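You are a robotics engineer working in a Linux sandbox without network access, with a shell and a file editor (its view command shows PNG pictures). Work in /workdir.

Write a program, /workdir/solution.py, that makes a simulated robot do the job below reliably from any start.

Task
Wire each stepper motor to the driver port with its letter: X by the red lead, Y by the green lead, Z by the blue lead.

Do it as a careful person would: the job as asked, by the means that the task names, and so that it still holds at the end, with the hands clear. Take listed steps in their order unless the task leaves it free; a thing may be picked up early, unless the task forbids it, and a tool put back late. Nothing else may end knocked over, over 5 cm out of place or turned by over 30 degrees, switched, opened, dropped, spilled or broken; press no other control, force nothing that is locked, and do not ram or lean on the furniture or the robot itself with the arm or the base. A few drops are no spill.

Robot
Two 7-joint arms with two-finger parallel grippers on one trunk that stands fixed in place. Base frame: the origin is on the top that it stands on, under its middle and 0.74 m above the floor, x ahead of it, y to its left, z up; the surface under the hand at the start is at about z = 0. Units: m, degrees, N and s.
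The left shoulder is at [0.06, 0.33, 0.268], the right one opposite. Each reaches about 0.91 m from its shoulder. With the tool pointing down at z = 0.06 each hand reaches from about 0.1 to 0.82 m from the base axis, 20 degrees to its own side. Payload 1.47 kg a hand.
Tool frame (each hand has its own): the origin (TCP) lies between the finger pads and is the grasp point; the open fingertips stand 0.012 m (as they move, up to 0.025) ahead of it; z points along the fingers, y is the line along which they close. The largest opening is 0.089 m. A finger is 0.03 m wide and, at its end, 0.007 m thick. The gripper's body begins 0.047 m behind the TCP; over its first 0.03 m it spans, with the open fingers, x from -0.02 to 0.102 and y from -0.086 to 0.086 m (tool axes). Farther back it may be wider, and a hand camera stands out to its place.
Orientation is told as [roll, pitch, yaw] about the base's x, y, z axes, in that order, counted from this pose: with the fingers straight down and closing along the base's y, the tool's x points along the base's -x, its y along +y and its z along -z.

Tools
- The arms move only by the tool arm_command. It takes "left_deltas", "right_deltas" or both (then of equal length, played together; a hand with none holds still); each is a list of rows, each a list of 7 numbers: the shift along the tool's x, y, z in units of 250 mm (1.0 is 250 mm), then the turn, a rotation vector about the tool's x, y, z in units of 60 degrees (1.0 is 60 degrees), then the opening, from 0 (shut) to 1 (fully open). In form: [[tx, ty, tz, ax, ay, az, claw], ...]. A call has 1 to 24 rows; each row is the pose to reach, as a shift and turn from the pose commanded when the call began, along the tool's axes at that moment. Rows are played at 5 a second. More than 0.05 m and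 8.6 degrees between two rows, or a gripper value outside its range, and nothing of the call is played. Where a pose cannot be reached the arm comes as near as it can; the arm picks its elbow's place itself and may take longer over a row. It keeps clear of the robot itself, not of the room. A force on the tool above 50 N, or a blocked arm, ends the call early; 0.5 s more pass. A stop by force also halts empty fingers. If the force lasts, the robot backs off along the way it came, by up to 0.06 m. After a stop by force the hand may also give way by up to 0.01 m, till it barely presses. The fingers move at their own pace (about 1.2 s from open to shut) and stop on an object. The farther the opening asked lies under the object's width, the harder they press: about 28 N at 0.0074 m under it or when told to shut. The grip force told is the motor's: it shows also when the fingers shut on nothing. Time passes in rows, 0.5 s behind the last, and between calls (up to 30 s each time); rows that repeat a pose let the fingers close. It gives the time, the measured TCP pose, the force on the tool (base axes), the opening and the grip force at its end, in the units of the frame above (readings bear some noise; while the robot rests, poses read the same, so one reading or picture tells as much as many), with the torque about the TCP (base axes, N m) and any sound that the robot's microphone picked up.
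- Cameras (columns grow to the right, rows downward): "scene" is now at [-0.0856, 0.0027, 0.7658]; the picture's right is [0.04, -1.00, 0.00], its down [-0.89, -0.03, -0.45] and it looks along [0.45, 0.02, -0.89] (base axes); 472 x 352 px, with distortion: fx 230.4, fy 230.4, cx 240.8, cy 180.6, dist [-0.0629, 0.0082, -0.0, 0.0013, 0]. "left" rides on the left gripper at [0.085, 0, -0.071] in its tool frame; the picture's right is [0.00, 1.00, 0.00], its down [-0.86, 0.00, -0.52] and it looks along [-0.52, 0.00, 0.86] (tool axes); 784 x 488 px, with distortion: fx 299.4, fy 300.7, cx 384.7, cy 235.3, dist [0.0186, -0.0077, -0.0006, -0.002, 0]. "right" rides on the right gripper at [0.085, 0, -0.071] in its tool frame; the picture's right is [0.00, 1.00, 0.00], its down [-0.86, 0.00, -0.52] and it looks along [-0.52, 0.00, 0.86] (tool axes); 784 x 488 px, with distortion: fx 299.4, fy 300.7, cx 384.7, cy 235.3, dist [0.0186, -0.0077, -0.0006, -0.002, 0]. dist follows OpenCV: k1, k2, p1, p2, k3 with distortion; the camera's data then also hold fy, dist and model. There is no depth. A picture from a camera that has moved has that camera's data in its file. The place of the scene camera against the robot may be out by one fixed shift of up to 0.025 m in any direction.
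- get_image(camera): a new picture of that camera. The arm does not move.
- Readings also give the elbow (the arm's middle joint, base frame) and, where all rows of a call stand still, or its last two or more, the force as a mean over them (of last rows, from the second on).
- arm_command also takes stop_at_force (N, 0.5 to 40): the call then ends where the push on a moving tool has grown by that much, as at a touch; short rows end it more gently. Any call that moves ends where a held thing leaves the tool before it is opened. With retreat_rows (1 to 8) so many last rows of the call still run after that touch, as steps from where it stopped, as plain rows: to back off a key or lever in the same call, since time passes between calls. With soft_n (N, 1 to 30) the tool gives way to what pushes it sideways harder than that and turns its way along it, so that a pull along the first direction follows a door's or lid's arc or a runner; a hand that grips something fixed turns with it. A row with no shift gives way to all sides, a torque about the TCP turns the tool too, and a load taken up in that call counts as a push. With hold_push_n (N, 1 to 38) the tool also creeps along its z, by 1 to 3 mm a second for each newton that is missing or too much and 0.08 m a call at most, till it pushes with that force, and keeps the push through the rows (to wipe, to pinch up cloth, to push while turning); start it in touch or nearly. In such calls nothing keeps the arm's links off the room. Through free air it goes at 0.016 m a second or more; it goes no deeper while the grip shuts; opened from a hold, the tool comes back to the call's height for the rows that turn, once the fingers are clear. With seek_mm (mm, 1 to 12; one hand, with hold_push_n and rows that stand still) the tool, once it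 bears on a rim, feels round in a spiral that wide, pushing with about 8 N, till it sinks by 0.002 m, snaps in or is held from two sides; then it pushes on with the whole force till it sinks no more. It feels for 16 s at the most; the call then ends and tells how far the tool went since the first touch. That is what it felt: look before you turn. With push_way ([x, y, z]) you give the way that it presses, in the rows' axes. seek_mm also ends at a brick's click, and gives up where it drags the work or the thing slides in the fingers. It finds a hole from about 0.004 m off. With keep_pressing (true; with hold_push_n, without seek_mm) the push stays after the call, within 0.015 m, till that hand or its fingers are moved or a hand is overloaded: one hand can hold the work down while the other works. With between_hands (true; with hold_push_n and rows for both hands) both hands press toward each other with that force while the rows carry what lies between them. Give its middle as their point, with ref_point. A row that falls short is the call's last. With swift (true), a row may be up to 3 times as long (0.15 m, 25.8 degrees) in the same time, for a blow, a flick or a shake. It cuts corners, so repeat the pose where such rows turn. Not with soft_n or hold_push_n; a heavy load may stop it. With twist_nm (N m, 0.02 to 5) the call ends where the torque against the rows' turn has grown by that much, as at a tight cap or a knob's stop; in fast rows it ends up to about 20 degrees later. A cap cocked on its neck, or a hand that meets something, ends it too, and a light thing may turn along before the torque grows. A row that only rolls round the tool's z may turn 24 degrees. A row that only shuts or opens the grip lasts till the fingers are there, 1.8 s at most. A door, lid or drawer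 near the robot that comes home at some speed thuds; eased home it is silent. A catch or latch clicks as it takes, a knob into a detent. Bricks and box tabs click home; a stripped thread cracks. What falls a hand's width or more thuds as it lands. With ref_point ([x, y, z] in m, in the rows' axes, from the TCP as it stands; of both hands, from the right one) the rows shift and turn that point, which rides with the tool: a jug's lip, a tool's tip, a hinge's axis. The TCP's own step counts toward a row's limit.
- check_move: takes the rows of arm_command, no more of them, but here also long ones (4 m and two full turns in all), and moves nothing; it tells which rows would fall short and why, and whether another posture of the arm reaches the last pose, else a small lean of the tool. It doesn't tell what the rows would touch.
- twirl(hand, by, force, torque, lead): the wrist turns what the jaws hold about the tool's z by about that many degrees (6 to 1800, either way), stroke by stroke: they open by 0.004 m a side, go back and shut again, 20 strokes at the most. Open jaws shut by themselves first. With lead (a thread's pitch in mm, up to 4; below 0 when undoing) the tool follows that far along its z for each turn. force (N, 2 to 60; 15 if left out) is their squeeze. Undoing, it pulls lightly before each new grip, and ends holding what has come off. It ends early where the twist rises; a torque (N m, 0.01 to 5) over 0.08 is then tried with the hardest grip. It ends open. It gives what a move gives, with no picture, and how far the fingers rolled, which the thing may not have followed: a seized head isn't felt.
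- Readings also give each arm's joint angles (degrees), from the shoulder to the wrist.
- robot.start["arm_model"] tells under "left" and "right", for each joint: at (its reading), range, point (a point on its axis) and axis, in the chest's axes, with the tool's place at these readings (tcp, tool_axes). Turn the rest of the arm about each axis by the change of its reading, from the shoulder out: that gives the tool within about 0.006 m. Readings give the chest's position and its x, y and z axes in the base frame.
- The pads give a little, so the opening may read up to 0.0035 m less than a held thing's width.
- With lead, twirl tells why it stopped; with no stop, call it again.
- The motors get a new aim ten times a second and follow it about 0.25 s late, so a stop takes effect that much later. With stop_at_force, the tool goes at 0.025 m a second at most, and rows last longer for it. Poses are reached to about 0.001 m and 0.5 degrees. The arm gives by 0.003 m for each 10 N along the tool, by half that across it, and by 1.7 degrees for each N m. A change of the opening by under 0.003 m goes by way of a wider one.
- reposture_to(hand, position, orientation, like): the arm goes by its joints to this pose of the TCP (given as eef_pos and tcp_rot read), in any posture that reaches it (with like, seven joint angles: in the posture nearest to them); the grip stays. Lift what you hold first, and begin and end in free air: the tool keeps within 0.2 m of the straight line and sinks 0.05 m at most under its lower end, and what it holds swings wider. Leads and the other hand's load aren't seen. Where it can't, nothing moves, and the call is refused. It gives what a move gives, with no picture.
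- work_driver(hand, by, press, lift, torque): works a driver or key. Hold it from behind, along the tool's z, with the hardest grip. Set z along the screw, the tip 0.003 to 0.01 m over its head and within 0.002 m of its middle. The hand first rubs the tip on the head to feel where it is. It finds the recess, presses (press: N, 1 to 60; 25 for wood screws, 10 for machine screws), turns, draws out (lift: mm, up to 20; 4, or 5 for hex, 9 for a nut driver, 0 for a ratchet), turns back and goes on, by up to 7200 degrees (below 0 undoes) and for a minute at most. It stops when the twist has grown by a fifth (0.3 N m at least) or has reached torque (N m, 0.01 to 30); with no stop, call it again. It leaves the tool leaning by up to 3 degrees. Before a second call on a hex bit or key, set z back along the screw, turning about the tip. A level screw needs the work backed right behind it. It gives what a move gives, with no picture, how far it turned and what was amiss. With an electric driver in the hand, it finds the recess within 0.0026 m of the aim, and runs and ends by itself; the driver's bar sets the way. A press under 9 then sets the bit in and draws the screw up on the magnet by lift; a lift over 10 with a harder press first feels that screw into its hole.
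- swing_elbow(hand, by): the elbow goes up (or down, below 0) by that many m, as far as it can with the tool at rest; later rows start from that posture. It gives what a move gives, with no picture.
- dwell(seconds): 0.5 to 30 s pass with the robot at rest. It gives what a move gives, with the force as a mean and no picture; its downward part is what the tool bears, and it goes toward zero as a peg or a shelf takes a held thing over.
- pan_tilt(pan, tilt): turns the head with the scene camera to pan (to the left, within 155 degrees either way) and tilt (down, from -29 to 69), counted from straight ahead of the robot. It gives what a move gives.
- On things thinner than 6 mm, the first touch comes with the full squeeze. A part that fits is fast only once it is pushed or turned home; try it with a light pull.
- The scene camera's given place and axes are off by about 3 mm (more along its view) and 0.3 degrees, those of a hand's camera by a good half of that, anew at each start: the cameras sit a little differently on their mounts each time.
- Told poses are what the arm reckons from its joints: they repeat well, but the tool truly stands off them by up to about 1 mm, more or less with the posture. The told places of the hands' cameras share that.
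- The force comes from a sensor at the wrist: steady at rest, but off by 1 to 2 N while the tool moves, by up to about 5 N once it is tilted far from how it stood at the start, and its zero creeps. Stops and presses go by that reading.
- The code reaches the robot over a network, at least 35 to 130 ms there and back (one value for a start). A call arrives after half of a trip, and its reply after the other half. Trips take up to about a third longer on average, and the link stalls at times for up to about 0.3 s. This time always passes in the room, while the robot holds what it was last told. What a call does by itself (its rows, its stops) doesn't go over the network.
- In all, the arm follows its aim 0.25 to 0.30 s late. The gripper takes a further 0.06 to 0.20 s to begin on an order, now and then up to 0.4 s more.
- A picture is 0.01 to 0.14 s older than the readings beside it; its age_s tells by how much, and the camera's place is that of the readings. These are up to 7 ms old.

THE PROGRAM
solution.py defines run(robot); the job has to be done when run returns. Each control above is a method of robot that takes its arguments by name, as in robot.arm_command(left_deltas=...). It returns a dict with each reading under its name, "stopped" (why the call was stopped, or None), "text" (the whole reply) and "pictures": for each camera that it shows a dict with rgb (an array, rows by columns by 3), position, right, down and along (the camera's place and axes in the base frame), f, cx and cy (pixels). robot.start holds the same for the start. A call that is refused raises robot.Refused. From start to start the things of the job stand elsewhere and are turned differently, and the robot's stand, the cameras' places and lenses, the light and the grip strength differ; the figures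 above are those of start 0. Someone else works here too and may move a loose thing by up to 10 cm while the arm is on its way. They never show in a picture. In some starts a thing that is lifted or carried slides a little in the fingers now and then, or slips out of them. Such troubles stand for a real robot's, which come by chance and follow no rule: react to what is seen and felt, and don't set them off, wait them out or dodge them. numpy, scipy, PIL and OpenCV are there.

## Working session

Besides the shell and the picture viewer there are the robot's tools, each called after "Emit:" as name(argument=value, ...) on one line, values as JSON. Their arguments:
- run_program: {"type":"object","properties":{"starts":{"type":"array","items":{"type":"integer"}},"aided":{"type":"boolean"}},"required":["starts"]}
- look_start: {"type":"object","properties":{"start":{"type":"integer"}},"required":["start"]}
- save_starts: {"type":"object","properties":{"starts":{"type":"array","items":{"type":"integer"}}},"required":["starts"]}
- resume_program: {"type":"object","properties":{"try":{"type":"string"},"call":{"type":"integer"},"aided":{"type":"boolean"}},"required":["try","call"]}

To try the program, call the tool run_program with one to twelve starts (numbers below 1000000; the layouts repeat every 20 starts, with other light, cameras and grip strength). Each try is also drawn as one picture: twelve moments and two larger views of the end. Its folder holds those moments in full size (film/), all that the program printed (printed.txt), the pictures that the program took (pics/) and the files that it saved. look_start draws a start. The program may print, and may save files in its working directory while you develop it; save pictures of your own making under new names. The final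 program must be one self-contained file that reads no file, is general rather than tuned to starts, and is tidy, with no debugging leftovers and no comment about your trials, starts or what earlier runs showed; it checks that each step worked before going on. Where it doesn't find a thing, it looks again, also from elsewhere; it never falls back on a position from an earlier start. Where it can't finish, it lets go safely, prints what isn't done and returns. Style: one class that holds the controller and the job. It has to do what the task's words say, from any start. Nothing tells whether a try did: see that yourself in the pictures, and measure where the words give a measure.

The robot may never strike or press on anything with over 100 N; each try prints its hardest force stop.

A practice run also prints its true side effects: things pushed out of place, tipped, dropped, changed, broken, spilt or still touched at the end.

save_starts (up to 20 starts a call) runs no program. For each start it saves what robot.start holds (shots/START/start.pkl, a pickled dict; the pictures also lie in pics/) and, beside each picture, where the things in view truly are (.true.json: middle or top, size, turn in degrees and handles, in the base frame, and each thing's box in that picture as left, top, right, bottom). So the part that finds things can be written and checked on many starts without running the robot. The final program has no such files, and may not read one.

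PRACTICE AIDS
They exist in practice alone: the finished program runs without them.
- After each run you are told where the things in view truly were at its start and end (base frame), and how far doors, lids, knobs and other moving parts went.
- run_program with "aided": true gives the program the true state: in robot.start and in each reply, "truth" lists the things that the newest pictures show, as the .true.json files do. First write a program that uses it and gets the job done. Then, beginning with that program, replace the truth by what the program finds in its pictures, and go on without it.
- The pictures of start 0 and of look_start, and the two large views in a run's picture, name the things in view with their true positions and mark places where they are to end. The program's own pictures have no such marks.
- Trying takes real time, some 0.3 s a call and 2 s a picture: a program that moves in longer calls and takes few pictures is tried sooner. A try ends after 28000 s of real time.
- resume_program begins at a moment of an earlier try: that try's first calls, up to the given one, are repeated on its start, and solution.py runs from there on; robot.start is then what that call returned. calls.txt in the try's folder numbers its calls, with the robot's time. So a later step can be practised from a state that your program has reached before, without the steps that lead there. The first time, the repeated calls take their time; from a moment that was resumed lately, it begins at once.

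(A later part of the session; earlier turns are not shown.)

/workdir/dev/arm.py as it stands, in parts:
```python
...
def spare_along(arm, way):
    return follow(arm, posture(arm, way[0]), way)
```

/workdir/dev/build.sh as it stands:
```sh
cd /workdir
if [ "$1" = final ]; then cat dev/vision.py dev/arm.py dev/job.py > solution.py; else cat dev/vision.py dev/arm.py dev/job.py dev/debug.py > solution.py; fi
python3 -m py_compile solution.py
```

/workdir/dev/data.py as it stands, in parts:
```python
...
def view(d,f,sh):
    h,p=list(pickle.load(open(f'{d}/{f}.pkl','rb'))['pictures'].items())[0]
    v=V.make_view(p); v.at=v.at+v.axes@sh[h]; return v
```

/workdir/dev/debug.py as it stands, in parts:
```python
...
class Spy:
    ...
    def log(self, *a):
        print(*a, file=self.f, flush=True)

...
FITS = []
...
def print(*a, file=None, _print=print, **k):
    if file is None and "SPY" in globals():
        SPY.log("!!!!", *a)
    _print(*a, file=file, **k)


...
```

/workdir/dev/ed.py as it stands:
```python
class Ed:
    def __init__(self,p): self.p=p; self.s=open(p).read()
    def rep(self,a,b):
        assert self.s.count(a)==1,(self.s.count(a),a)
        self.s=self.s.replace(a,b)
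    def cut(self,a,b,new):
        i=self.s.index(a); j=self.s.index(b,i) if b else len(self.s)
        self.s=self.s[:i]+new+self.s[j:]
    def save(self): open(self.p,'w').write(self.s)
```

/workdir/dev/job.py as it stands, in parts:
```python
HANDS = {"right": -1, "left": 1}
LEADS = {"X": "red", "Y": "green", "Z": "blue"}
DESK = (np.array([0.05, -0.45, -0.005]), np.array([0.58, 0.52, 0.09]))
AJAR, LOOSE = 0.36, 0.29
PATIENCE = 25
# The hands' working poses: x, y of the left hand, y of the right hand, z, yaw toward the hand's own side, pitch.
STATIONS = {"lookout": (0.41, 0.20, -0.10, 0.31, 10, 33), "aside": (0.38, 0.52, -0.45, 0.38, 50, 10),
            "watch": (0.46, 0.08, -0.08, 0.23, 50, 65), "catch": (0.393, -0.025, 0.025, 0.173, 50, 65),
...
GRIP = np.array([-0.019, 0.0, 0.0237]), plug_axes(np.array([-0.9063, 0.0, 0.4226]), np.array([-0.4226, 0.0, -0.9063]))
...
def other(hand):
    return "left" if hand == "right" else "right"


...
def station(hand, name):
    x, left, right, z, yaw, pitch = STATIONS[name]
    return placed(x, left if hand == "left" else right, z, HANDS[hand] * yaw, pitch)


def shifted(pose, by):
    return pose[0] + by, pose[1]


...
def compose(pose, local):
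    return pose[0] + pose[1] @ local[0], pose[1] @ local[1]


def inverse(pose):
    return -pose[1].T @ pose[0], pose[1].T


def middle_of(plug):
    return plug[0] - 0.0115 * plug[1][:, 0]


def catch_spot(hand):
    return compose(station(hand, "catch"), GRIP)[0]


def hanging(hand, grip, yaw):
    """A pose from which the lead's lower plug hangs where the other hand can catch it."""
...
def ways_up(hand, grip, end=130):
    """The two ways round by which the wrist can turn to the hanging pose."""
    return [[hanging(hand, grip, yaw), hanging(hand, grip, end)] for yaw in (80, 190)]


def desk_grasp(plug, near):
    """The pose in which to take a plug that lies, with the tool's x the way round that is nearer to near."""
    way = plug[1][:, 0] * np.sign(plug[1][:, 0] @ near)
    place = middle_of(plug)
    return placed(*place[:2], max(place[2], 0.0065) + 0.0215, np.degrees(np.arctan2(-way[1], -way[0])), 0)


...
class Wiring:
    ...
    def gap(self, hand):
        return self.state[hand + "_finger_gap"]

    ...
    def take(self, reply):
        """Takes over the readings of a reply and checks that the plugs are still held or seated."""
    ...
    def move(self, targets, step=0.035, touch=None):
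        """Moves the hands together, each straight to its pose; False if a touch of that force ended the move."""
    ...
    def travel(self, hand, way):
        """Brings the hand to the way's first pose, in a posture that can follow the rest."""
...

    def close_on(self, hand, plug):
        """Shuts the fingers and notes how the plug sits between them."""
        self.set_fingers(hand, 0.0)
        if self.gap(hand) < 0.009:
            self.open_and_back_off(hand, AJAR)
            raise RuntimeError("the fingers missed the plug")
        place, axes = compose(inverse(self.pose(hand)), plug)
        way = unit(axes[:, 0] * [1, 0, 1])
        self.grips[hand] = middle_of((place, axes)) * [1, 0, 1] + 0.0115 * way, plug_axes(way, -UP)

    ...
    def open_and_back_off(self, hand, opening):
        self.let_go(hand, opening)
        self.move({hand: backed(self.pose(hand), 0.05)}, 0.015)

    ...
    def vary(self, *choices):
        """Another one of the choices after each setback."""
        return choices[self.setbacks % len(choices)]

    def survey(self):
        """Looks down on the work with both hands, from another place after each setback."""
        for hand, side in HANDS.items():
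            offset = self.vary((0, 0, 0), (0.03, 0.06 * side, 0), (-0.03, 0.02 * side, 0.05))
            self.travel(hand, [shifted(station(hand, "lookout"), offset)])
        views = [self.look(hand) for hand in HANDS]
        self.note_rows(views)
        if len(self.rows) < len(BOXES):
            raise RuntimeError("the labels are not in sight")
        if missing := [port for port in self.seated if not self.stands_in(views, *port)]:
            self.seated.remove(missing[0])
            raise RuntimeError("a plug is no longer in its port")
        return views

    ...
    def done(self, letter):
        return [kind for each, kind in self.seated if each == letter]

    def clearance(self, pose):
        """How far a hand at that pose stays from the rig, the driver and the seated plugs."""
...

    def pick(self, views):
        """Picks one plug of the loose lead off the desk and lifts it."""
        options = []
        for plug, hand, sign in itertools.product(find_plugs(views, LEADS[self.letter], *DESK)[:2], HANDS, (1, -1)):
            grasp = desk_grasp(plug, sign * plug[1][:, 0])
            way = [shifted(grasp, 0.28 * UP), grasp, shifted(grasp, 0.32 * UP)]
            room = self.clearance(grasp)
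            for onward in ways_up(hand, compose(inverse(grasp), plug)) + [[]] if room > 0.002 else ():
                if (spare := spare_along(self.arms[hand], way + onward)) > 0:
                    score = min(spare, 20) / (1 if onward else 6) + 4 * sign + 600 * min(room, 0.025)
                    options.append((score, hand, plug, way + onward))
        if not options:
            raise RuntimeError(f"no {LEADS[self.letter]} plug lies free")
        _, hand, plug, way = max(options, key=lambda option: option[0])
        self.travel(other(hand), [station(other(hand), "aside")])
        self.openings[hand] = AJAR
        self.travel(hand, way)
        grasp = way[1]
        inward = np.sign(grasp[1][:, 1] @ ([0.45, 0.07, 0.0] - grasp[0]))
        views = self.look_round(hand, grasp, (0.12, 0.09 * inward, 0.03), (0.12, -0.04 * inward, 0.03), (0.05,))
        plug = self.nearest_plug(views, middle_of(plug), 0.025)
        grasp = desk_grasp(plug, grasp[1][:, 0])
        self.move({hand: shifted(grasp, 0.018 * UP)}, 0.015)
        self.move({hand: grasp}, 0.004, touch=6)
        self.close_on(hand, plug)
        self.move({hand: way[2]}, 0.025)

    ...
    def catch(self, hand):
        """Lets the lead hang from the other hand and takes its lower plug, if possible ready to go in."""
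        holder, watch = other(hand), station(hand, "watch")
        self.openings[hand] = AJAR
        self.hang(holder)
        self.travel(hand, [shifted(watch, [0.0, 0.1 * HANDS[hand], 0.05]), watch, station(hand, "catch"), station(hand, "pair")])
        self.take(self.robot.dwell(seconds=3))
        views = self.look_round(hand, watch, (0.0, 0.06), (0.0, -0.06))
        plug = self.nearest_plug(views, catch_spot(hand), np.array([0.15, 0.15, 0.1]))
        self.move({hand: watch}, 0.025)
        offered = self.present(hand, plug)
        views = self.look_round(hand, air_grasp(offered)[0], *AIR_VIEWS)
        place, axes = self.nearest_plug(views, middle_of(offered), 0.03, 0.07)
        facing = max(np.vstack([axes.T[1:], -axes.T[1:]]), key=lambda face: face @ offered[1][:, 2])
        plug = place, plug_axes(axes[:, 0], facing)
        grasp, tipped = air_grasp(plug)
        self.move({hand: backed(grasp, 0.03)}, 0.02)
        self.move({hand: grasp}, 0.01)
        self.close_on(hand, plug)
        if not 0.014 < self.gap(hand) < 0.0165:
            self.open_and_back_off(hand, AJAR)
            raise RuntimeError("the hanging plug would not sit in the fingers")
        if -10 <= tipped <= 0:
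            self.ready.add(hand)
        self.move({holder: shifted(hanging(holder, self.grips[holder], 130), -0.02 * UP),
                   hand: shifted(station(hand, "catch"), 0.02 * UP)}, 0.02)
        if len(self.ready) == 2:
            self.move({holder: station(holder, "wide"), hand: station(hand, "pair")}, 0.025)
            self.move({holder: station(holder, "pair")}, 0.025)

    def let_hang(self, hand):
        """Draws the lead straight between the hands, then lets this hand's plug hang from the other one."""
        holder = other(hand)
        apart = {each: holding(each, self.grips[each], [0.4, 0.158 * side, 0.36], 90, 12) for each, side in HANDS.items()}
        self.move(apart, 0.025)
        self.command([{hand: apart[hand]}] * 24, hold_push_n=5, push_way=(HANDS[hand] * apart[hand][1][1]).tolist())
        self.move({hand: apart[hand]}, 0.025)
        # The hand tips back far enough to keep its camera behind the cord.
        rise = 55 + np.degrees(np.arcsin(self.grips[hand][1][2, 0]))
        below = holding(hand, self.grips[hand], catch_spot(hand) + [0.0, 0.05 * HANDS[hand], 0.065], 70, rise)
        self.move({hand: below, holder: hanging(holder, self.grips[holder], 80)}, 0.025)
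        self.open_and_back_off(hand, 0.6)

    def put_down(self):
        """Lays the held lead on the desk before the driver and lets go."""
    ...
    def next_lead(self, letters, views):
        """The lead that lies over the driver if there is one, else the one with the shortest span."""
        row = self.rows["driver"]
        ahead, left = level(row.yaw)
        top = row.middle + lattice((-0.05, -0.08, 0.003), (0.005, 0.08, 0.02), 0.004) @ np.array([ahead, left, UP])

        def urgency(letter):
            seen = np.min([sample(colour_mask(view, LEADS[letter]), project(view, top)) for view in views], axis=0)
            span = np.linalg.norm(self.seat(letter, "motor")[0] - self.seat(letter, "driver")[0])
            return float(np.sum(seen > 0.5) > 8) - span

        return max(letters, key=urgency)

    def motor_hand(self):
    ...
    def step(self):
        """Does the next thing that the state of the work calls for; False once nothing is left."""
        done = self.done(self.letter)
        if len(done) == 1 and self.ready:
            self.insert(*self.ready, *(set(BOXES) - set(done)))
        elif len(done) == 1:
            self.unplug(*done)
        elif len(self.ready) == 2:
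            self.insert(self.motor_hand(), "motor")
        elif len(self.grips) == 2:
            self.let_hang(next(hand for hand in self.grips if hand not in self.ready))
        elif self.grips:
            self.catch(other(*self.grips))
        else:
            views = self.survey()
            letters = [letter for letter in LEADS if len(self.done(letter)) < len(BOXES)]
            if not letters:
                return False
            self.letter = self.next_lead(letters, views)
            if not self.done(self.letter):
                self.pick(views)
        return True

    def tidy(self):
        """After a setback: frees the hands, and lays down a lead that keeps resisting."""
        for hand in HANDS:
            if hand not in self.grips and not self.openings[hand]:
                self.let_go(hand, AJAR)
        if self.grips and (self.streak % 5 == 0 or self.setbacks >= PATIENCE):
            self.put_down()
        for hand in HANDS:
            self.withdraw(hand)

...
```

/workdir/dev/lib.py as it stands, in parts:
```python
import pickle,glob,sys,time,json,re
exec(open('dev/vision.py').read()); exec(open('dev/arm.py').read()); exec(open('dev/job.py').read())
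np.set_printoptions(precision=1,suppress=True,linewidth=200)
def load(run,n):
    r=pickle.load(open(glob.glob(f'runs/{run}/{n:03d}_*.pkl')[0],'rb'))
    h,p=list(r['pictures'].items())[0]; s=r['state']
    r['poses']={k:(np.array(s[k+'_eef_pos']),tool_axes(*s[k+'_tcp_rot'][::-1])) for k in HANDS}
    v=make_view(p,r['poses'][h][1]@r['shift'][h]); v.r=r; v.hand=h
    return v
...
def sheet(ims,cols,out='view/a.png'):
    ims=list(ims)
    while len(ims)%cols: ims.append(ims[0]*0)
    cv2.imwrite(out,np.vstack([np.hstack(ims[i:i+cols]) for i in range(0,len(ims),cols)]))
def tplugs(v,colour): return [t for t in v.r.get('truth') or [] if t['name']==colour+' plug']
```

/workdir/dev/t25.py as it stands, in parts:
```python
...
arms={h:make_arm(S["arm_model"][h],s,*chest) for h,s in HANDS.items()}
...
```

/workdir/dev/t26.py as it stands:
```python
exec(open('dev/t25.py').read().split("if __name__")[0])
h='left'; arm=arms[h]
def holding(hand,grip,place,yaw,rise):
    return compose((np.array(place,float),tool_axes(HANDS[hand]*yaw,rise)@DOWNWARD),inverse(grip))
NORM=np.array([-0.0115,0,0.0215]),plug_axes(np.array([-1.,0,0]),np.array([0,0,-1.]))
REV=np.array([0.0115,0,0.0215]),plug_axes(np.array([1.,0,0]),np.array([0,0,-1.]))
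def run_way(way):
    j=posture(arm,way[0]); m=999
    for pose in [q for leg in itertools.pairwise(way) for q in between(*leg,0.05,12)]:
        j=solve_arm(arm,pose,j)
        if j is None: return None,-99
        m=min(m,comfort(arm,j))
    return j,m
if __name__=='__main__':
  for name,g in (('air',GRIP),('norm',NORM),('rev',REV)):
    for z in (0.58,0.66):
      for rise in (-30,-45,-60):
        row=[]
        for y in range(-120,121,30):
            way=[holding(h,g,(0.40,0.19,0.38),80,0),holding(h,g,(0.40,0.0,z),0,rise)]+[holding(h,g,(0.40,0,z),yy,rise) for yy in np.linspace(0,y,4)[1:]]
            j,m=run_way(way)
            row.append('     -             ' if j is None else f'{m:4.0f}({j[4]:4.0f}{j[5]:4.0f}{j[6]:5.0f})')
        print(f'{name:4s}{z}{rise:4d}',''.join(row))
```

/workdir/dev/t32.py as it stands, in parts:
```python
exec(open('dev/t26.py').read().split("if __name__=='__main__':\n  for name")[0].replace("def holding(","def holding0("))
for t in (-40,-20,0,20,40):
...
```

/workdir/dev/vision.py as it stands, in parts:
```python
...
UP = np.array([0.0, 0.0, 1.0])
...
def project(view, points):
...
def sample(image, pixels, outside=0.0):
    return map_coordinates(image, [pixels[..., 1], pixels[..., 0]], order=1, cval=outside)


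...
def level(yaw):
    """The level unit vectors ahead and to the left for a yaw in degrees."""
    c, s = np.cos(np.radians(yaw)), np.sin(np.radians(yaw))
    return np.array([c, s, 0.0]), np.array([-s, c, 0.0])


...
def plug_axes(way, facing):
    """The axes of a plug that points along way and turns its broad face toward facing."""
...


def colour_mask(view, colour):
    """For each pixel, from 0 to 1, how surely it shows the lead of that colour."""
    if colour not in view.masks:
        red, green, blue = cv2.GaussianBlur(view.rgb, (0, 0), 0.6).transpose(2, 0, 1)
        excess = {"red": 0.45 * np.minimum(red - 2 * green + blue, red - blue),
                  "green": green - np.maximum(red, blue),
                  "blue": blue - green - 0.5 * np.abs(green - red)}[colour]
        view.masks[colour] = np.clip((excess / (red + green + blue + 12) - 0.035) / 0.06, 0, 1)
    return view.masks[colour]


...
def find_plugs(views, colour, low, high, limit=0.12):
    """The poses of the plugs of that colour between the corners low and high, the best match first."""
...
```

View /workdir/view/a.png

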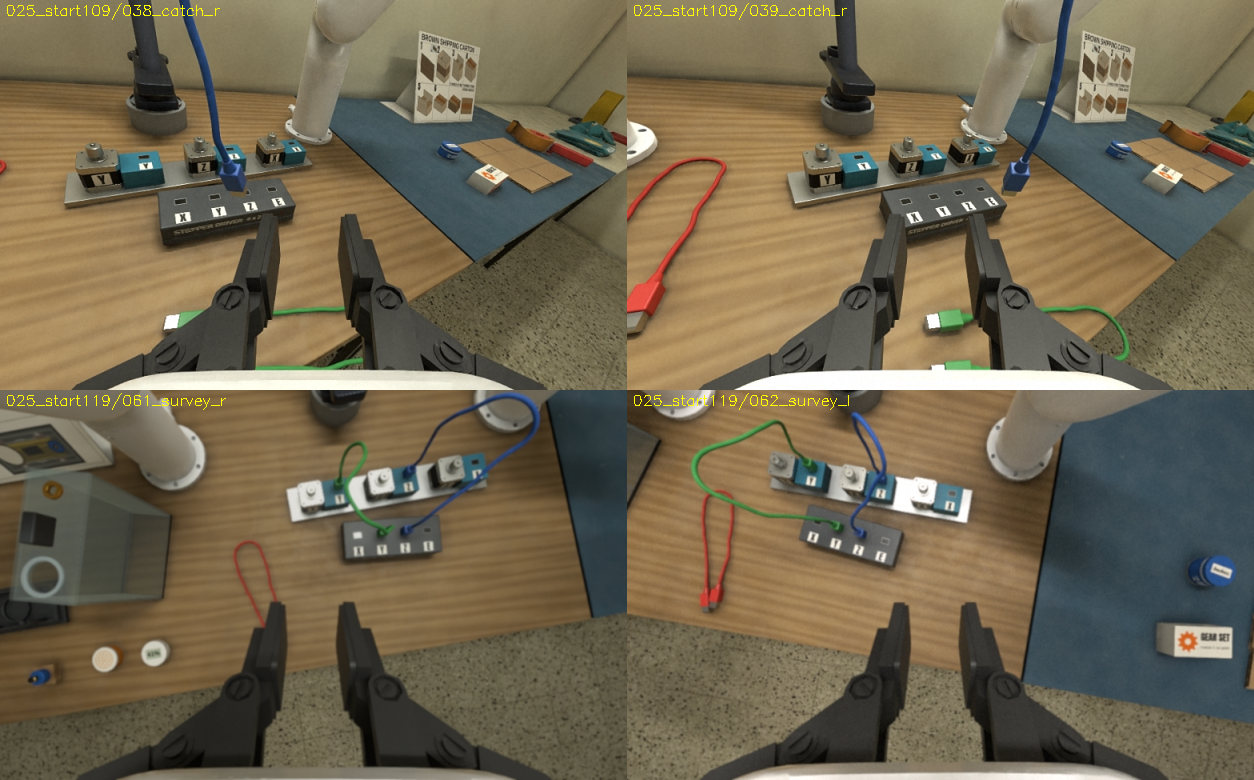

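```bash
cd /workdir; cat > dev/t35.py <<'EOF'
exec(open('dev/lib.py').read())
# per camera: dim blue plug pixels vs teal boxes / mat
def ex(p): 
    r,g,b=p.T; return (b-g-0.5*np.abs(g-r))/(r+g+b+12)
out=[]
for d in sorted(glob.glob('runs/02[35]_*')+glob.glob('runs/022_start10[0347]')+glob.glob('runs/022_start110')):
    run=d[5:]
    for h in 'rl':
        B=[];T=[];M=[]
        for f in sorted(glob.glob(f'{d}/*catch_{h}.pkl'))[:14]:
            v=load(run,int(f.split('/')[-1][:3])); im=cv2.GaussianBlur(v.rgb,(0,0),0.6)
            for t in tplugs(v,'blue'):
                c=np.array(t['centre'])
                if 0.1<c[2]<0.2 and np.linalg.norm(c-v.at)<0.25:
                    px=np.int32(project(v,c+np.random.randn(60,3)*0.0015+[0,0,0.004])); px=px[(px[:,0]>0)&(px[:,0]<784)&(px[:,1]>0)&(px[:,1]<488)]
                    B.append(im[px[:,1],px[:,0]])
            row=v.r['rows']['motor']
            for lab in row['labels'].values():
                px=np.int32(project(v,lab+(np.random.rand(60,3)-0.5)*[0,0.03,0.02]+[0.012,0,-0.014])); px=px[(px[:,0]>0)&(px[:,0]<784)&(px[:,1]>0)&(px[:,1]<488)]
                p=im[px[:,1],px[:,0]]; T.append(p[p[:,2]>1.4*p[:,0]])
            px=np.int32(project(v,np.random.rand(200,3)*[0.3,0.2,0]+[0.1,0.48,0])); px=px[(px[:,0]>0)&(px[:,0]<784)&(px[:,1]>0)&(px[:,1]<488)]
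            p=im[px[:,1],px[:,0]]; M.append(p[p[:,2]>1.2*p[:,0]])
        if not B: continue
        B,T,M=(np.vstack(x) for x in (B,T,M)); B=B[B[:,2]>1.15*B[:,0]]
        lo=B[ex(B)<np.percentile(ex(B),15)]
        print(run[4:],h,'blue5/50',np.percentile(ex(B),[5,50])*100,lo.mean(0),'teal50/95',np.percentile(ex(T),[50,95])*100,T.mean(0),'mat',np.percentile(ex(M),[50,95])*100 if len(M) else '',M.mean(0) if len(M) else '')
EOF
python3 dev/t35.py
```

```text
start100 r blue5/50 [ 9.8 11. ] [30.5 44.  65.9] teal50/95 [-8.1 -5.1] [23.2 42.3 42.9] mat [-1.  -0.3] [64.8 83.9 91.1]
start103 r blue5/50 [10.1 12.5] [35.  46.8 69.4] teal50/95 [-5.9  3.7] [28.3 49.  52.5] mat [0.5 1.4] [63.1 82.5 93.6]
start103 l blue5/50 [14.  15.3] [39.7 53.2 86. ] teal50/95 [-5.  -1.9] [26.5 46.4 51. ] mat  
start104 r blue5/50 [ 9.9 11.2] [38.1 50.1 73.5] teal50/95 [-6.5  0.4] [26.5 48.  51. ] mat [-0.2  0.4] [60.2 77.5 85.9]
start104 l blue5/50 [12.7 13.7] [42.4 61.7 98.5] teal50/95 [-6.9 -2.5] [30.1 52.  54.5] mat  
start107 r blue5/50 [10.  11.9] [27.5 38.1 57. ] teal50/95 [-5.6 -2. ] [21.2 38.8 41.5] mat [0.7 2. ] [48.8 65.9 75.9]
start107 l blue5/50 [12.9 15.4] [ 66.3  93.1 148.5] teal50/95 [-5.1 -2.4] [30.5 55.1 60.2] mat  
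start110 r blue5/50 [11.6 13.9] [30.7 40.8 62.9] teal50/95 [-5.7 -3.2] [24.2 45.2 48.7] mat [0.8 1.5] [57.5 76.  87. ]
start110 l blue5/50 [13.1 15.9] [ 58.8  79.8 126.5] teal50/95 [-5.6 -2.1] [18.8 38.1 42.3] mat  
start101 r blue5/50 [11.9 15.7] [30.6 41.1 64.1] teal50/95 [-5.7  8.9] [19.1 33.  35.8] mat [0.9 1.9] [54.  71.8 82.8]
start101 l blue5/50 [ 9.2 11.4] [32.2 43.1 62.1] teal50/95 [-8.6 -5.7] [18.3 31.8 31.4] mat  
start105 r blue5/50 [ 9.9 12.5] [26.6 37.  55. ] teal50/95 [-6.9 -4.7] [20.8 36.8 37.3] mat [0.  0.9] [49.1 62.7 69.5]
start105 l blue5/50 [12.3 14.2] [31.  44.2 70. ] teal50/95 [-6.5 10.9] [20.7 34.9 37. ] mat  
start112 r blue5/50 [7.5 9.8] [38.7 50.5 69.4] teal50/95 [-9.   7.4] [26.6 44.1 44.4] mat [-1.7 -0.6] [66.8 83.6 88. ]
start112 l blue5/50 [ 8.6 12.2] [38.2 51.  72.8] teal50/95 [-9.7 -6.8] [25.3 43.2 41. ] mat  
start113 r blue5/50 [10.3 11.8] [37.6 48.1 70.9] teal50/95 [-5.3 10.6] [29.7 48.6 52.5] mat [0.6 1.6] [62.6 76.6 85.3]
start113 l blue5/50 [13.1 14.5] [38.8 48.9 76.1] teal50/95 [-5.8 -3.5] [24.9 42.2 44.4] mat  
start114 r blue5/50 [12.  15.2] [27.  39.6 63. ] teal50/95 [-5. -2.] [21.3 40.3 44.6] mat [1.7 2.8] [57.1 78.  92.1]
start114 l blue5/50 [15.5 17.9] [ 42.2  63.  109.3] teal50/95 [-3.6  0.3] [20.1 38.8 45.1] mat  
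start115 r blue5/50 [11.2 15. ] [32.  44.5 68.6] teal50/95 [-3.9 -1.9] [28.7 52.8 59.3] mat [2.2 3. ] [ 68.5  91.1 108.2]
start115 l blue5/50 [11.8 14.8] [35.5 44.6 68.2] teal50/95 [-5.6 -3.2] [23.8 41.4 44.1] mat  
start106 r blue5/50 [ 8.2 11. ] [26.4 35.  49.4] teal50/95 [-8.8 -6.4] [19.2 35.8 35.4] mat [-1.5 -0.6] [47.  61.6 66.3]
start106 l blue5/50 [ 9.9 11.7] [31.6 44.6 66.4] teal50/95 [-9.5 -6.5] [20.7 37.5 36.8] mat  
start108 r blue5/50 [10.3 12.8] [35.5 45.6 67.4] teal50/95 [-5.7 10.1] [26.1 44.8 48.6] mat [0.7 1.7] [61.9 80.8 92.2]
start108 l blue5/50 [13.1 14.9] [33.2 47.4 76.9] teal50/95 [-5.8 -2.4] [21.  38.6 41.7] mat  
start109 r blue5/50 [ 7.9 11. ] [32.2 43.5 60.7] teal50/95 [-8.4 -1.4] [27.7 49.  49.5] mat [-1.7 -0.7] [62.  80.1 85.6]
start109 l blue5/50 [10.5 14.5] [38.  50.9 76.8] teal50/95 [-7.6 -6.2] [26.4 46.  45.9] mat  
start111 r blue5/50 [11.8 13.5] [31.7 42.9 66.7] teal50/95 [-5.4 -2.2] [26.7 45.8 49.4] mat [1.1 1.7] [59.2 79.3 91.6]
start111 l blue5/50 [15.4 17.1] [32.  51.6 90.1] teal50/95 [-5.5 -1.6] [22.  37.5 40. ] mat  
start116 r blue5/50 [10.9 13.4] [28.  38.2 58.2] teal50/95 [-6.2  4.8] [21.4 37.5 40.1] mat [0.4 1.3] [51.2 67.3 76.4]
start116 l blue5/50 [12.1 13.6] [37.4 51.8 81.3] teal50/95 [-7.4 -1.7] [19.1 33.3 34. ] mat  
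start117 r blue5/50 [10.5 11.9] [29.1 36.4 54.1] teal50/95 [-5.7 13. ] [21.9 41.4 47.6] mat [1.4 2.1] [52.2 69.6 81.2]
start117 l blue5/50 [13.5 14.5] [37.5 58.  95.9] teal50/95 [-6.  -2.2] [24.4 45.8 50.1] mat  
start118 r blue5/50 [12.1 14.4] [30.9 39.8 62. ] teal50/95 [-5.4 -3.4] [24.3 44.2 47.7] mat [0.9 1.5] [56.9 74.1 84.9]
start118 l blue5/50 [10.9 13.6] [34.7 50.5 77.4] teal50/95 [-6.7 -2.4] [22.  40.1 42.2] mat  
start119 r blue5/50 [8.8 9.7] [25.9 34.  48.5] teal50/95 [-8.1 -6.3] [18.3 34.  34.1] mat [-1.1 -0.6] [48.3 63.2 68.4]
start119 l blue5/50 [12.1 13.7] [40.3 55.3 86.2] teal50/95 [-6.6 -3.1] [24.4 41.9 43.7] mat  
```

```bash
cd /workdir; cat > dev/t36.py <<'EOF'
exec(open('dev/lib.py').read())
import random
def mask_for(lo,w):
    def colour_mask(view, colour):
        if colour not in view.masks:
            red, green, blue = cv2.GaussianBlur(view.rgb, (0, 0), 0.6).transpose(2, 0, 1)
            excess = {"red": 0.45 * np.minimum(red - 2 * green + blue, red - blue),"green": green - np.maximum(red, blue),"blue": blue - green - 0.5 * np.abs(green - red)}[colour]
            view.masks[colour] = np.clip((excess / (red + green + blue + 12) - lo) / w, 0, 1)
        return view.masks[colour]
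    return colour_mask
cases=[]
for d in sorted(glob.glob('runs/02[35]_*')):
    L=open(d+'/log.txt').read().split('\n'); pics=[]; letter=None
    for l in L:
        if m:=re.match(r'STEP \d+ (\w)',l): letter=m[1]; pics=[]
        if m:=re.match(r'\d+ catch PIC (\d+)',l):
            pics.append(int(m[1]))
            if len(pics)==5: cases.append((d[5:],pics[2:],LEADS[letter]))
k=int(sys.argv[1]); FITS=[]; _f=fit_plug
def fit_plug(*a): FITS.append(_f(*a)); return FITS[-1]
res={}
for run,pics,colour in cases[k::2]:
    if colour!='blue' and hash((pics[0],int(run[-2:])))%2: continue
    line=f'{run} {pics[0]} {colour:5s}'
    for key in ((0.035,0.06),(0.03,0.04),(0.025,0.035)):
        colour_mask=mask_for(*key); V=[load(run,n) for n in pics]
        T=[t for t in tplugs(V[-1],colour) if 0.1<t['centre'][2]<0.25]
        if not T: break
        c=np.array(T[0]['centre']); FITS.clear()
        P=find_plugs(V,colour,c-0.03,c+0.03,9)
        if not P: line+=' none'; continue
        f=next(f for f in FITS if f.place is P[0][0]); e=(f.place-0.0047*f.axes[:,0]-c)*1000; te=np.degrees(np.arccos(-f.axes[2,0]))-T[0]['tilt']
        res.setdefault((key,colour),[]).append((f.misfit,np.linalg.norm(e),abs(te)))
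        line+=f' | m{f.misfit:.3f} e{np.linalg.norm(e):.1f} t{te:.0f} w{np.degrees(np.arctan2(f.axes[1,1],f.axes[0,1]))%180:.0f}'
    print(line,flush=True)
for key,v in sorted(res.items(),key=lambda x:x[0][::-1]):
    v=np.array(v); print('SUM',key,len(v),'misfit*100',np.percentile(v[:,0]*100,[50,90,100]),'err',np.percentile(v[:,1],[50,90,100]),'tilt',np.percentile(v[:,2],[50,90,100]))
EOF
(OMP_NUM_THREADS=1 python3 dev/t36.py 0 > /tmp/a0.txt &  OMP_NUM_THREADS=1 python3 dev/t36.py 1 > /tmp/a1.txt; wait); grep -h SUM /tmp/a[01].txt; grep -hE 'm0\.(0[6-9]|[1-9])' /tmp/a[01].txt
```

```text
SUM ((0.025, 0.035), 'blue') 21 misfit*100 [3.4 5.5 5.8] err [1.9 2.9 3.4] tilt [0.8 1.3 2. ]
SUM ((0.03, 0.04), 'blue') 21 misfit*100 [3.3 7.4 9.1] err [2.  2.9 3.5] tilt [0.8 1.7 2.1]
SUM ((0.035, 0.06), 'blue') 21 misfit*100 [ 3.7 19.3 20.7] err [2.  3.2 4.7] tilt [1.  3.3 4.5]
SUM ((0.025, 0.035), 'green') 7 misfit*100 [3.1 4.  4.8] err [2.2 2.9 3.2] tilt [0.8 1.3 1.7]
SUM ((0.03, 0.04), 'green') 7 misfit*100 [3.1 3.8 4.6] err [2.2 3.  3.3] tilt [0.7 1.2 1.7]
SUM ((0.035, 0.06), 'green') 7 misfit*100 [2.8 3.5 4.4] err [2.3 3.  3.2] tilt [0.6 1.4 2. ]
SUM ((0.025, 0.035), 'red') 4 misfit*100 [2.6 3.1 3.3] err [1.6 2.1 2.2] tilt [0.3 1.4 1.9]
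SUM ((0.03, 0.04), 'red') 4 misfit*100 [2.6 3.  3.1] err [1.7 2.1 2.2] tilt [0.3 1.4 1.8]
SUM ((0.035, 0.06), 'red') 4 misfit*100 [2.2 2.6 2.6] err [1.7 2.  2. ] tilt [0.3 1.4 1.9]
SUM ((0.025, 0.035), 'blue') 20 misfit*100 [3.  5.  7.5] err [2.3 3.4 3.6] tilt [0.6 1.7 1.8]
SUM ((0.03, 0.04), 'blue') 20 misfit*100 [ 3.2  5.2 12.3] err [2.4 3.5 3.7] tilt [0.7 1.7 3. ]
SUM ((0.035, 0.06), 'blue') 20 misfit*100 [ 3.4  9.7 24.2] err [2.4 3.9 5.3] tilt [0.6 2.1 8.9]
SUM ((0.025, 0.035), 'green') 11 misfit*100 [2.9 3.2 3.4] err [1.5 2.8 3.1] tilt [0.4 1.6 1.6]
SUM ((0.03, 0.04), 'green') 11 misfit*100 [2.9 3.1 3.4] err [1.5 2.9 3. ] tilt [0.6 1.6 1.7]
SUM ((0.035, 0.06), 'green') 11 misfit*100 [2.4 2.8 3.1] err [1.5 3.  3.1] tilt [0.6 1.5 1.6]
SUM ((0.025, 0.035), 'red') 6 misfit*100 [2.1 2.3 2.6] err [2.  2.6 2.9] tilt [0.4 0.5 0.7]
SUM ((0.03, 0.04), 'red') 6 misfit*100 [2.  2.4 2.6] err [2.  2.6 2.9] tilt [0.4 0.5 0.6]
SUM ((0.035, 0.06), 'red') 6 misfit*100 [1.8 2.  2.3] err [2.  2.7 3. ] tilt [0.4 0.6 0.6]
025_start109 18 blue  | m0.089 e2.7 t-1 w133 | m0.059 e2.3 t-1 w132 | m0.055 e2.3 t-0 w131
025_start109 38 blue  | m0.207 e4.7 t5 w46 | m0.091 e3.5 t2 w50 | m0.056 e3.4 t1 w51
025_start109 48 blue  | m0.195 e3.5 t3 w49 | m0.086 e3.1 t2 w49 | m0.058 e3.0 t1 w49
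025_start109 58 blue  | m0.193 e3.2 t3 w48 | m0.074 e2.6 t2 w47 | m0.047 e2.4 t1 w47
023_start101 13 blue  | m0.061 e3.4 t1 w41 | m0.048 e3.4 t1 w43 | m0.042 e3.4 t1 w45
025_start109 13 blue  | m0.083 e3.7 t-0 w14 | m0.034 e3.4 t-0 w15 | m0.027 e3.3 t-0 w15
025_start109 43 blue  | m0.242 e5.3 t9 w58 | m0.123 e2.8 t3 w37 | m0.075 e2.5 t2 w38
025_start109 53 blue  | m0.220 e4.5 t5 w63 | m0.095 e2.8 t1 w47 | m0.056 e2.8 t1 w51
```

```bash
cd /workdir; cat > dev/t37.py <<'EOF'
exec(open('dev/t26.py').read().split("if __name__=='__main__':\n  for name")[0].replace("def holding(","def holding0("))
for z in (0.36,0.42,0.46,0.5):
  for name,g in (('air',GRIP),('norm',NORM),('rev',REV)):
    rise=55+np.degrees(np.arcsin(g[1][2,0])); out=[]
    for start in (hanging(h,g,130),station(h,'catch')):
      for end in (holding(h,g,catch_spot(h)+[0,0.05,0.065],70,rise),hanging(h,g,80)):
        way=[start,holding(h,g,[0.4,0.158,z],90,12),holding(h,g,[0.4,0.23,z],90,12),end]
        out.append(round(run_way(way)[1]))
    print(z,name,out)
for hand in HANDS:
  arm=arms[hand]; s=HANDS[hand]
  for x in (0.41,0.47,0.5):
    p=station(hand,'lookout'); p=(np.array([x,*p[0][1:]]),p[1])
    print(hand,x,[round(run_way([p,shifted(p,o)])[1]) for o in ((0,0,0),(0.03,0.06*s,0),(-0.03,0.02*s,0.05),(0,0.12*s,0.02),(0,-0.05*s,0.02))])
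EOF
python3 dev/t37.py
```

```text
0.36 air [30, 29, 30, 29]
0.36 norm [32, 25, 32, 25]
0.36 rev [26, -135, -103, -63]
0.42 air [30, 29, 30, 29]
0.42 norm [32, 26, 32, 26]
0.42 rev [26, -135, -103, -63]
0.46 air [28, 28, 28, 28]
0.46 norm [32, 25, 32, 25]
0.46 rev [26, -135, -103, -63]
0.5 air [25, 25, 25, 25]
0.5 norm [29, 26, 29, 26]
0.5 rev [26, -135, -103, -63]
right 0.41 [38, 38, 35, 36, 38]
right 0.47 [41, 39, 37, 38, 33]
right 0.5 [32, 25, 34, 35, 17]
left 0.41 [37, 37, 35, 33, 36]
left 0.47 [39, 35, 35, 31, 39]
left 0.5 [41, 31, 37, 29, 33]
```

```bash
cd /workdir; cat > /tmp/e.py <<'EOF'
exec(open('dev/ed.py').read())
e=Ed('dev/vision.py')
e.rep("(red + green + blue + 12) - 0.035) / 0.06","(red + green + blue + 12) - 0.025) / 0.035")
e.s+='''

def free_cord(views, colour, others, low, high):
    """Places at which the cord of that colour lies alone on the desk, each with the way that it runs."""
    def seen(shade, points, views=views):
        return np.array([sample(cv2.dilate(colour_mask(v, shade), np.ones((3, 3))), project(v, points)) > 0.5 for v in views])

    points = np.array(list(itertools.product(np.arange(low[0], high[0], 0.003), np.arange(low[1], high[1], 0.003), [0.003])))
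    points = points[seen(colour, points).all(axis=0)]
    frames = np.array([level(yaw) for yaw in range(0, 180, 10)])
    along = np.array([(step, 0.0) for step in np.linspace(-0.015, 0.015, 7)]) @ frames
    beside = np.array(list(itertools.product(np.linspace(-0.018, 0.018, 9), (-0.024, -0.02, -0.016, 0.016, 0.02, 0.024)))) @ frames
    straight = seen(colour, points[:, None, None] + along).mean(axis=(0, 3))
    crowded = np.max([seen(shade, points[:, None, None] + beside).all(axis=0).mean(axis=2) for shade in others], axis=0)
    score = straight - 5 * crowded
    return [(point, frames[np.argmax(row), 0]) for point, row in zip(points, score) if row.max() > 0.85]
'''
e.rep("def seen(shade, points, views=views):","def seen(shade, points):")
e.save()
e=Ed('dev/job.py')
e.rep('PATIENCE = 25','PATIENCE = 40')
e.rep('"lookout": (0.41,','"lookout": (0.47,')
e.rep("self.vary((0, 0, 0), (0.03, 0.06 * side, 0), (-0.03, 0.02 * side, 0.05))","self.vary((0, 0, 0), (0.02, 0.11 * side, 0), (-0.05, -0.02 * side, 0.04))")
e.rep("[0.4, 0.158 * side, 0.36]","[0.4, 0.158 * side, 0.45]")
e.rep("middle_of(offered), 0.03, 0.07)","middle_of(offered), 0.03, 0.07 + 0.03 * self.streak)")
e.cut('    def pick(self, views):','        grasp = way[1]','''    def reach_for(self, plugs):
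        """Brings the hand that suits best over the one of these that it can best take; None if none lies free."""
        options = []
        for plug, hand, sign in itertools.product(plugs, HANDS, (1, -1)):
            grasp = desk_grasp(plug, sign * plug[1][:, 0])
            way = [shifted(grasp, 0.28 * UP), grasp, shifted(grasp, 0.32 * UP)]
            room = self.clearance(grasp)
            for onward in ways_up(hand, compose(inverse(grasp), plug)) + [[]] if room > 0.002 else ():
                if (spare := spare_along(self.arms[hand], way + onward)) > 0:
                    score = min(spare, 20) / (1 if onward else 6) + 4 * sign + 600 * min(room, 0.025)
                    options.append((score, hand, plug, way + onward))
        if not options:
            raise RuntimeError(f"no part of the {LEADS[self.letter]} lead lies free to be taken")
        _, hand, plug, way = max(options, key=lambda option: option[0])
        self.travel(other(hand), [station(other(hand), "aside")])
        self.openings[hand] = AJAR
        self.travel(hand, way)
        return hand, plug, way

    def lay_anew(self, views):
        """Lifts a lead whose plugs cannot be taken by its cord and lays it out on the free desk."""
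        spots = free_cord(views, LEADS[self.letter], LEADS.values(), *DESK)
        some = np.random.default_rng(self.setbacks).permutation(len(spots))[:8]
        hand, part, way = self.reach_for([(spots[k][0] + 0.0115 * spots[k][1], plug_axes(spots[k][1], UP)) for k in some])
        self.move({hand: shifted(way[1], 0.018 * UP)}, 0.02, touch=6)
        self.move({hand: shifted(way[1], -0.003 * UP)}, 0.003, touch=4)
        self.close_on(hand, part, 0.002)
        try:
            self.move({hand: way[2]}, 0.025)
        finally:
            self.put_down()
        raise RuntimeError(f"the {LEADS[self.letter]} lead had to be laid out anew")

    def pick(self, views):
        """Picks one plug of the loose lead off the desk and lifts it."""
        hand, plug, way = self.reach_for(find_plugs(views, LEADS[self.letter], *DESK)[:2])
''')
e.rep("""that it can best take; None if none lies free.""","""that it can best take.""")
e.rep('''    def close_on(self, hand, plug):''','''    def close_on(self, hand, plug, least=0.009):''')
e.rep('''        if self.gap(hand) < 0.009:
            self.open_and_back_off(hand, AJAR)
            raise RuntimeError("the fingers missed the plug")''','''        if self.gap(hand) < least:
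            self.open_and_back_off(hand, AJAR)
            raise RuntimeError("the fingers missed the lead")''')
e.rep('''            if not self.done(self.letter):
                self.pick(views)
''','''            if not self.done(self.letter):
                (self.lay_anew if self.streak % 3 == 2 else self.pick)(views)
''')
e.rep("(self.streak % 5 == 0 or","(self.streak % 4 == 0 or")
e.rep('''        return max(letters, key=urgency)
''','''        return sorted(letters, key=urgency, reverse=True)[self.streak // 9 % len(letters)]
''')
e.rep('''"""The lead that lies over the driver if there is one, else the one with the shortest span."""''','''"""The lead that lies over the driver, else the one with the shortest span; another one if that keeps resisting."""''')
e.save()
EOF
python3 /tmp/e.py; sh dev/build.sh; cat > dev/t38.py <<'EOF'
exec(open('dev/lib.py').read())
ims=[]
for run,n,colour in (('025_start119',61,'red'),('025_start119',53,'red'),('025_start119',1,'green'),('025_start109',1,'blue')):
    V=[load(run,n),load(run,n+1)]; t=time.time()
    S=free_cord(V,colour,LEADS.values(),*DESK); print(len(S),time.time()-t)
    v=V[1]; im=np.ascontiguousarray(np.uint8(v.rgb[:,:,::-1]))
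    for p,w in S[::3]:
        c=np.cross(w,UP); a,b=project(v,[p-0.016*c,p+0.016*c]); cv2.line(im,tuple(np.int32(a)),tuple(np.int32(b)),(0,255,255),1)
    ims.append(im)
sheet(ims,2)
EOF
python3 dev/t38.py
```

```text
191 0.16655755043029785
196 0.1858506202697754
331 0.22176575660705566
281 0.20880532264709473
```

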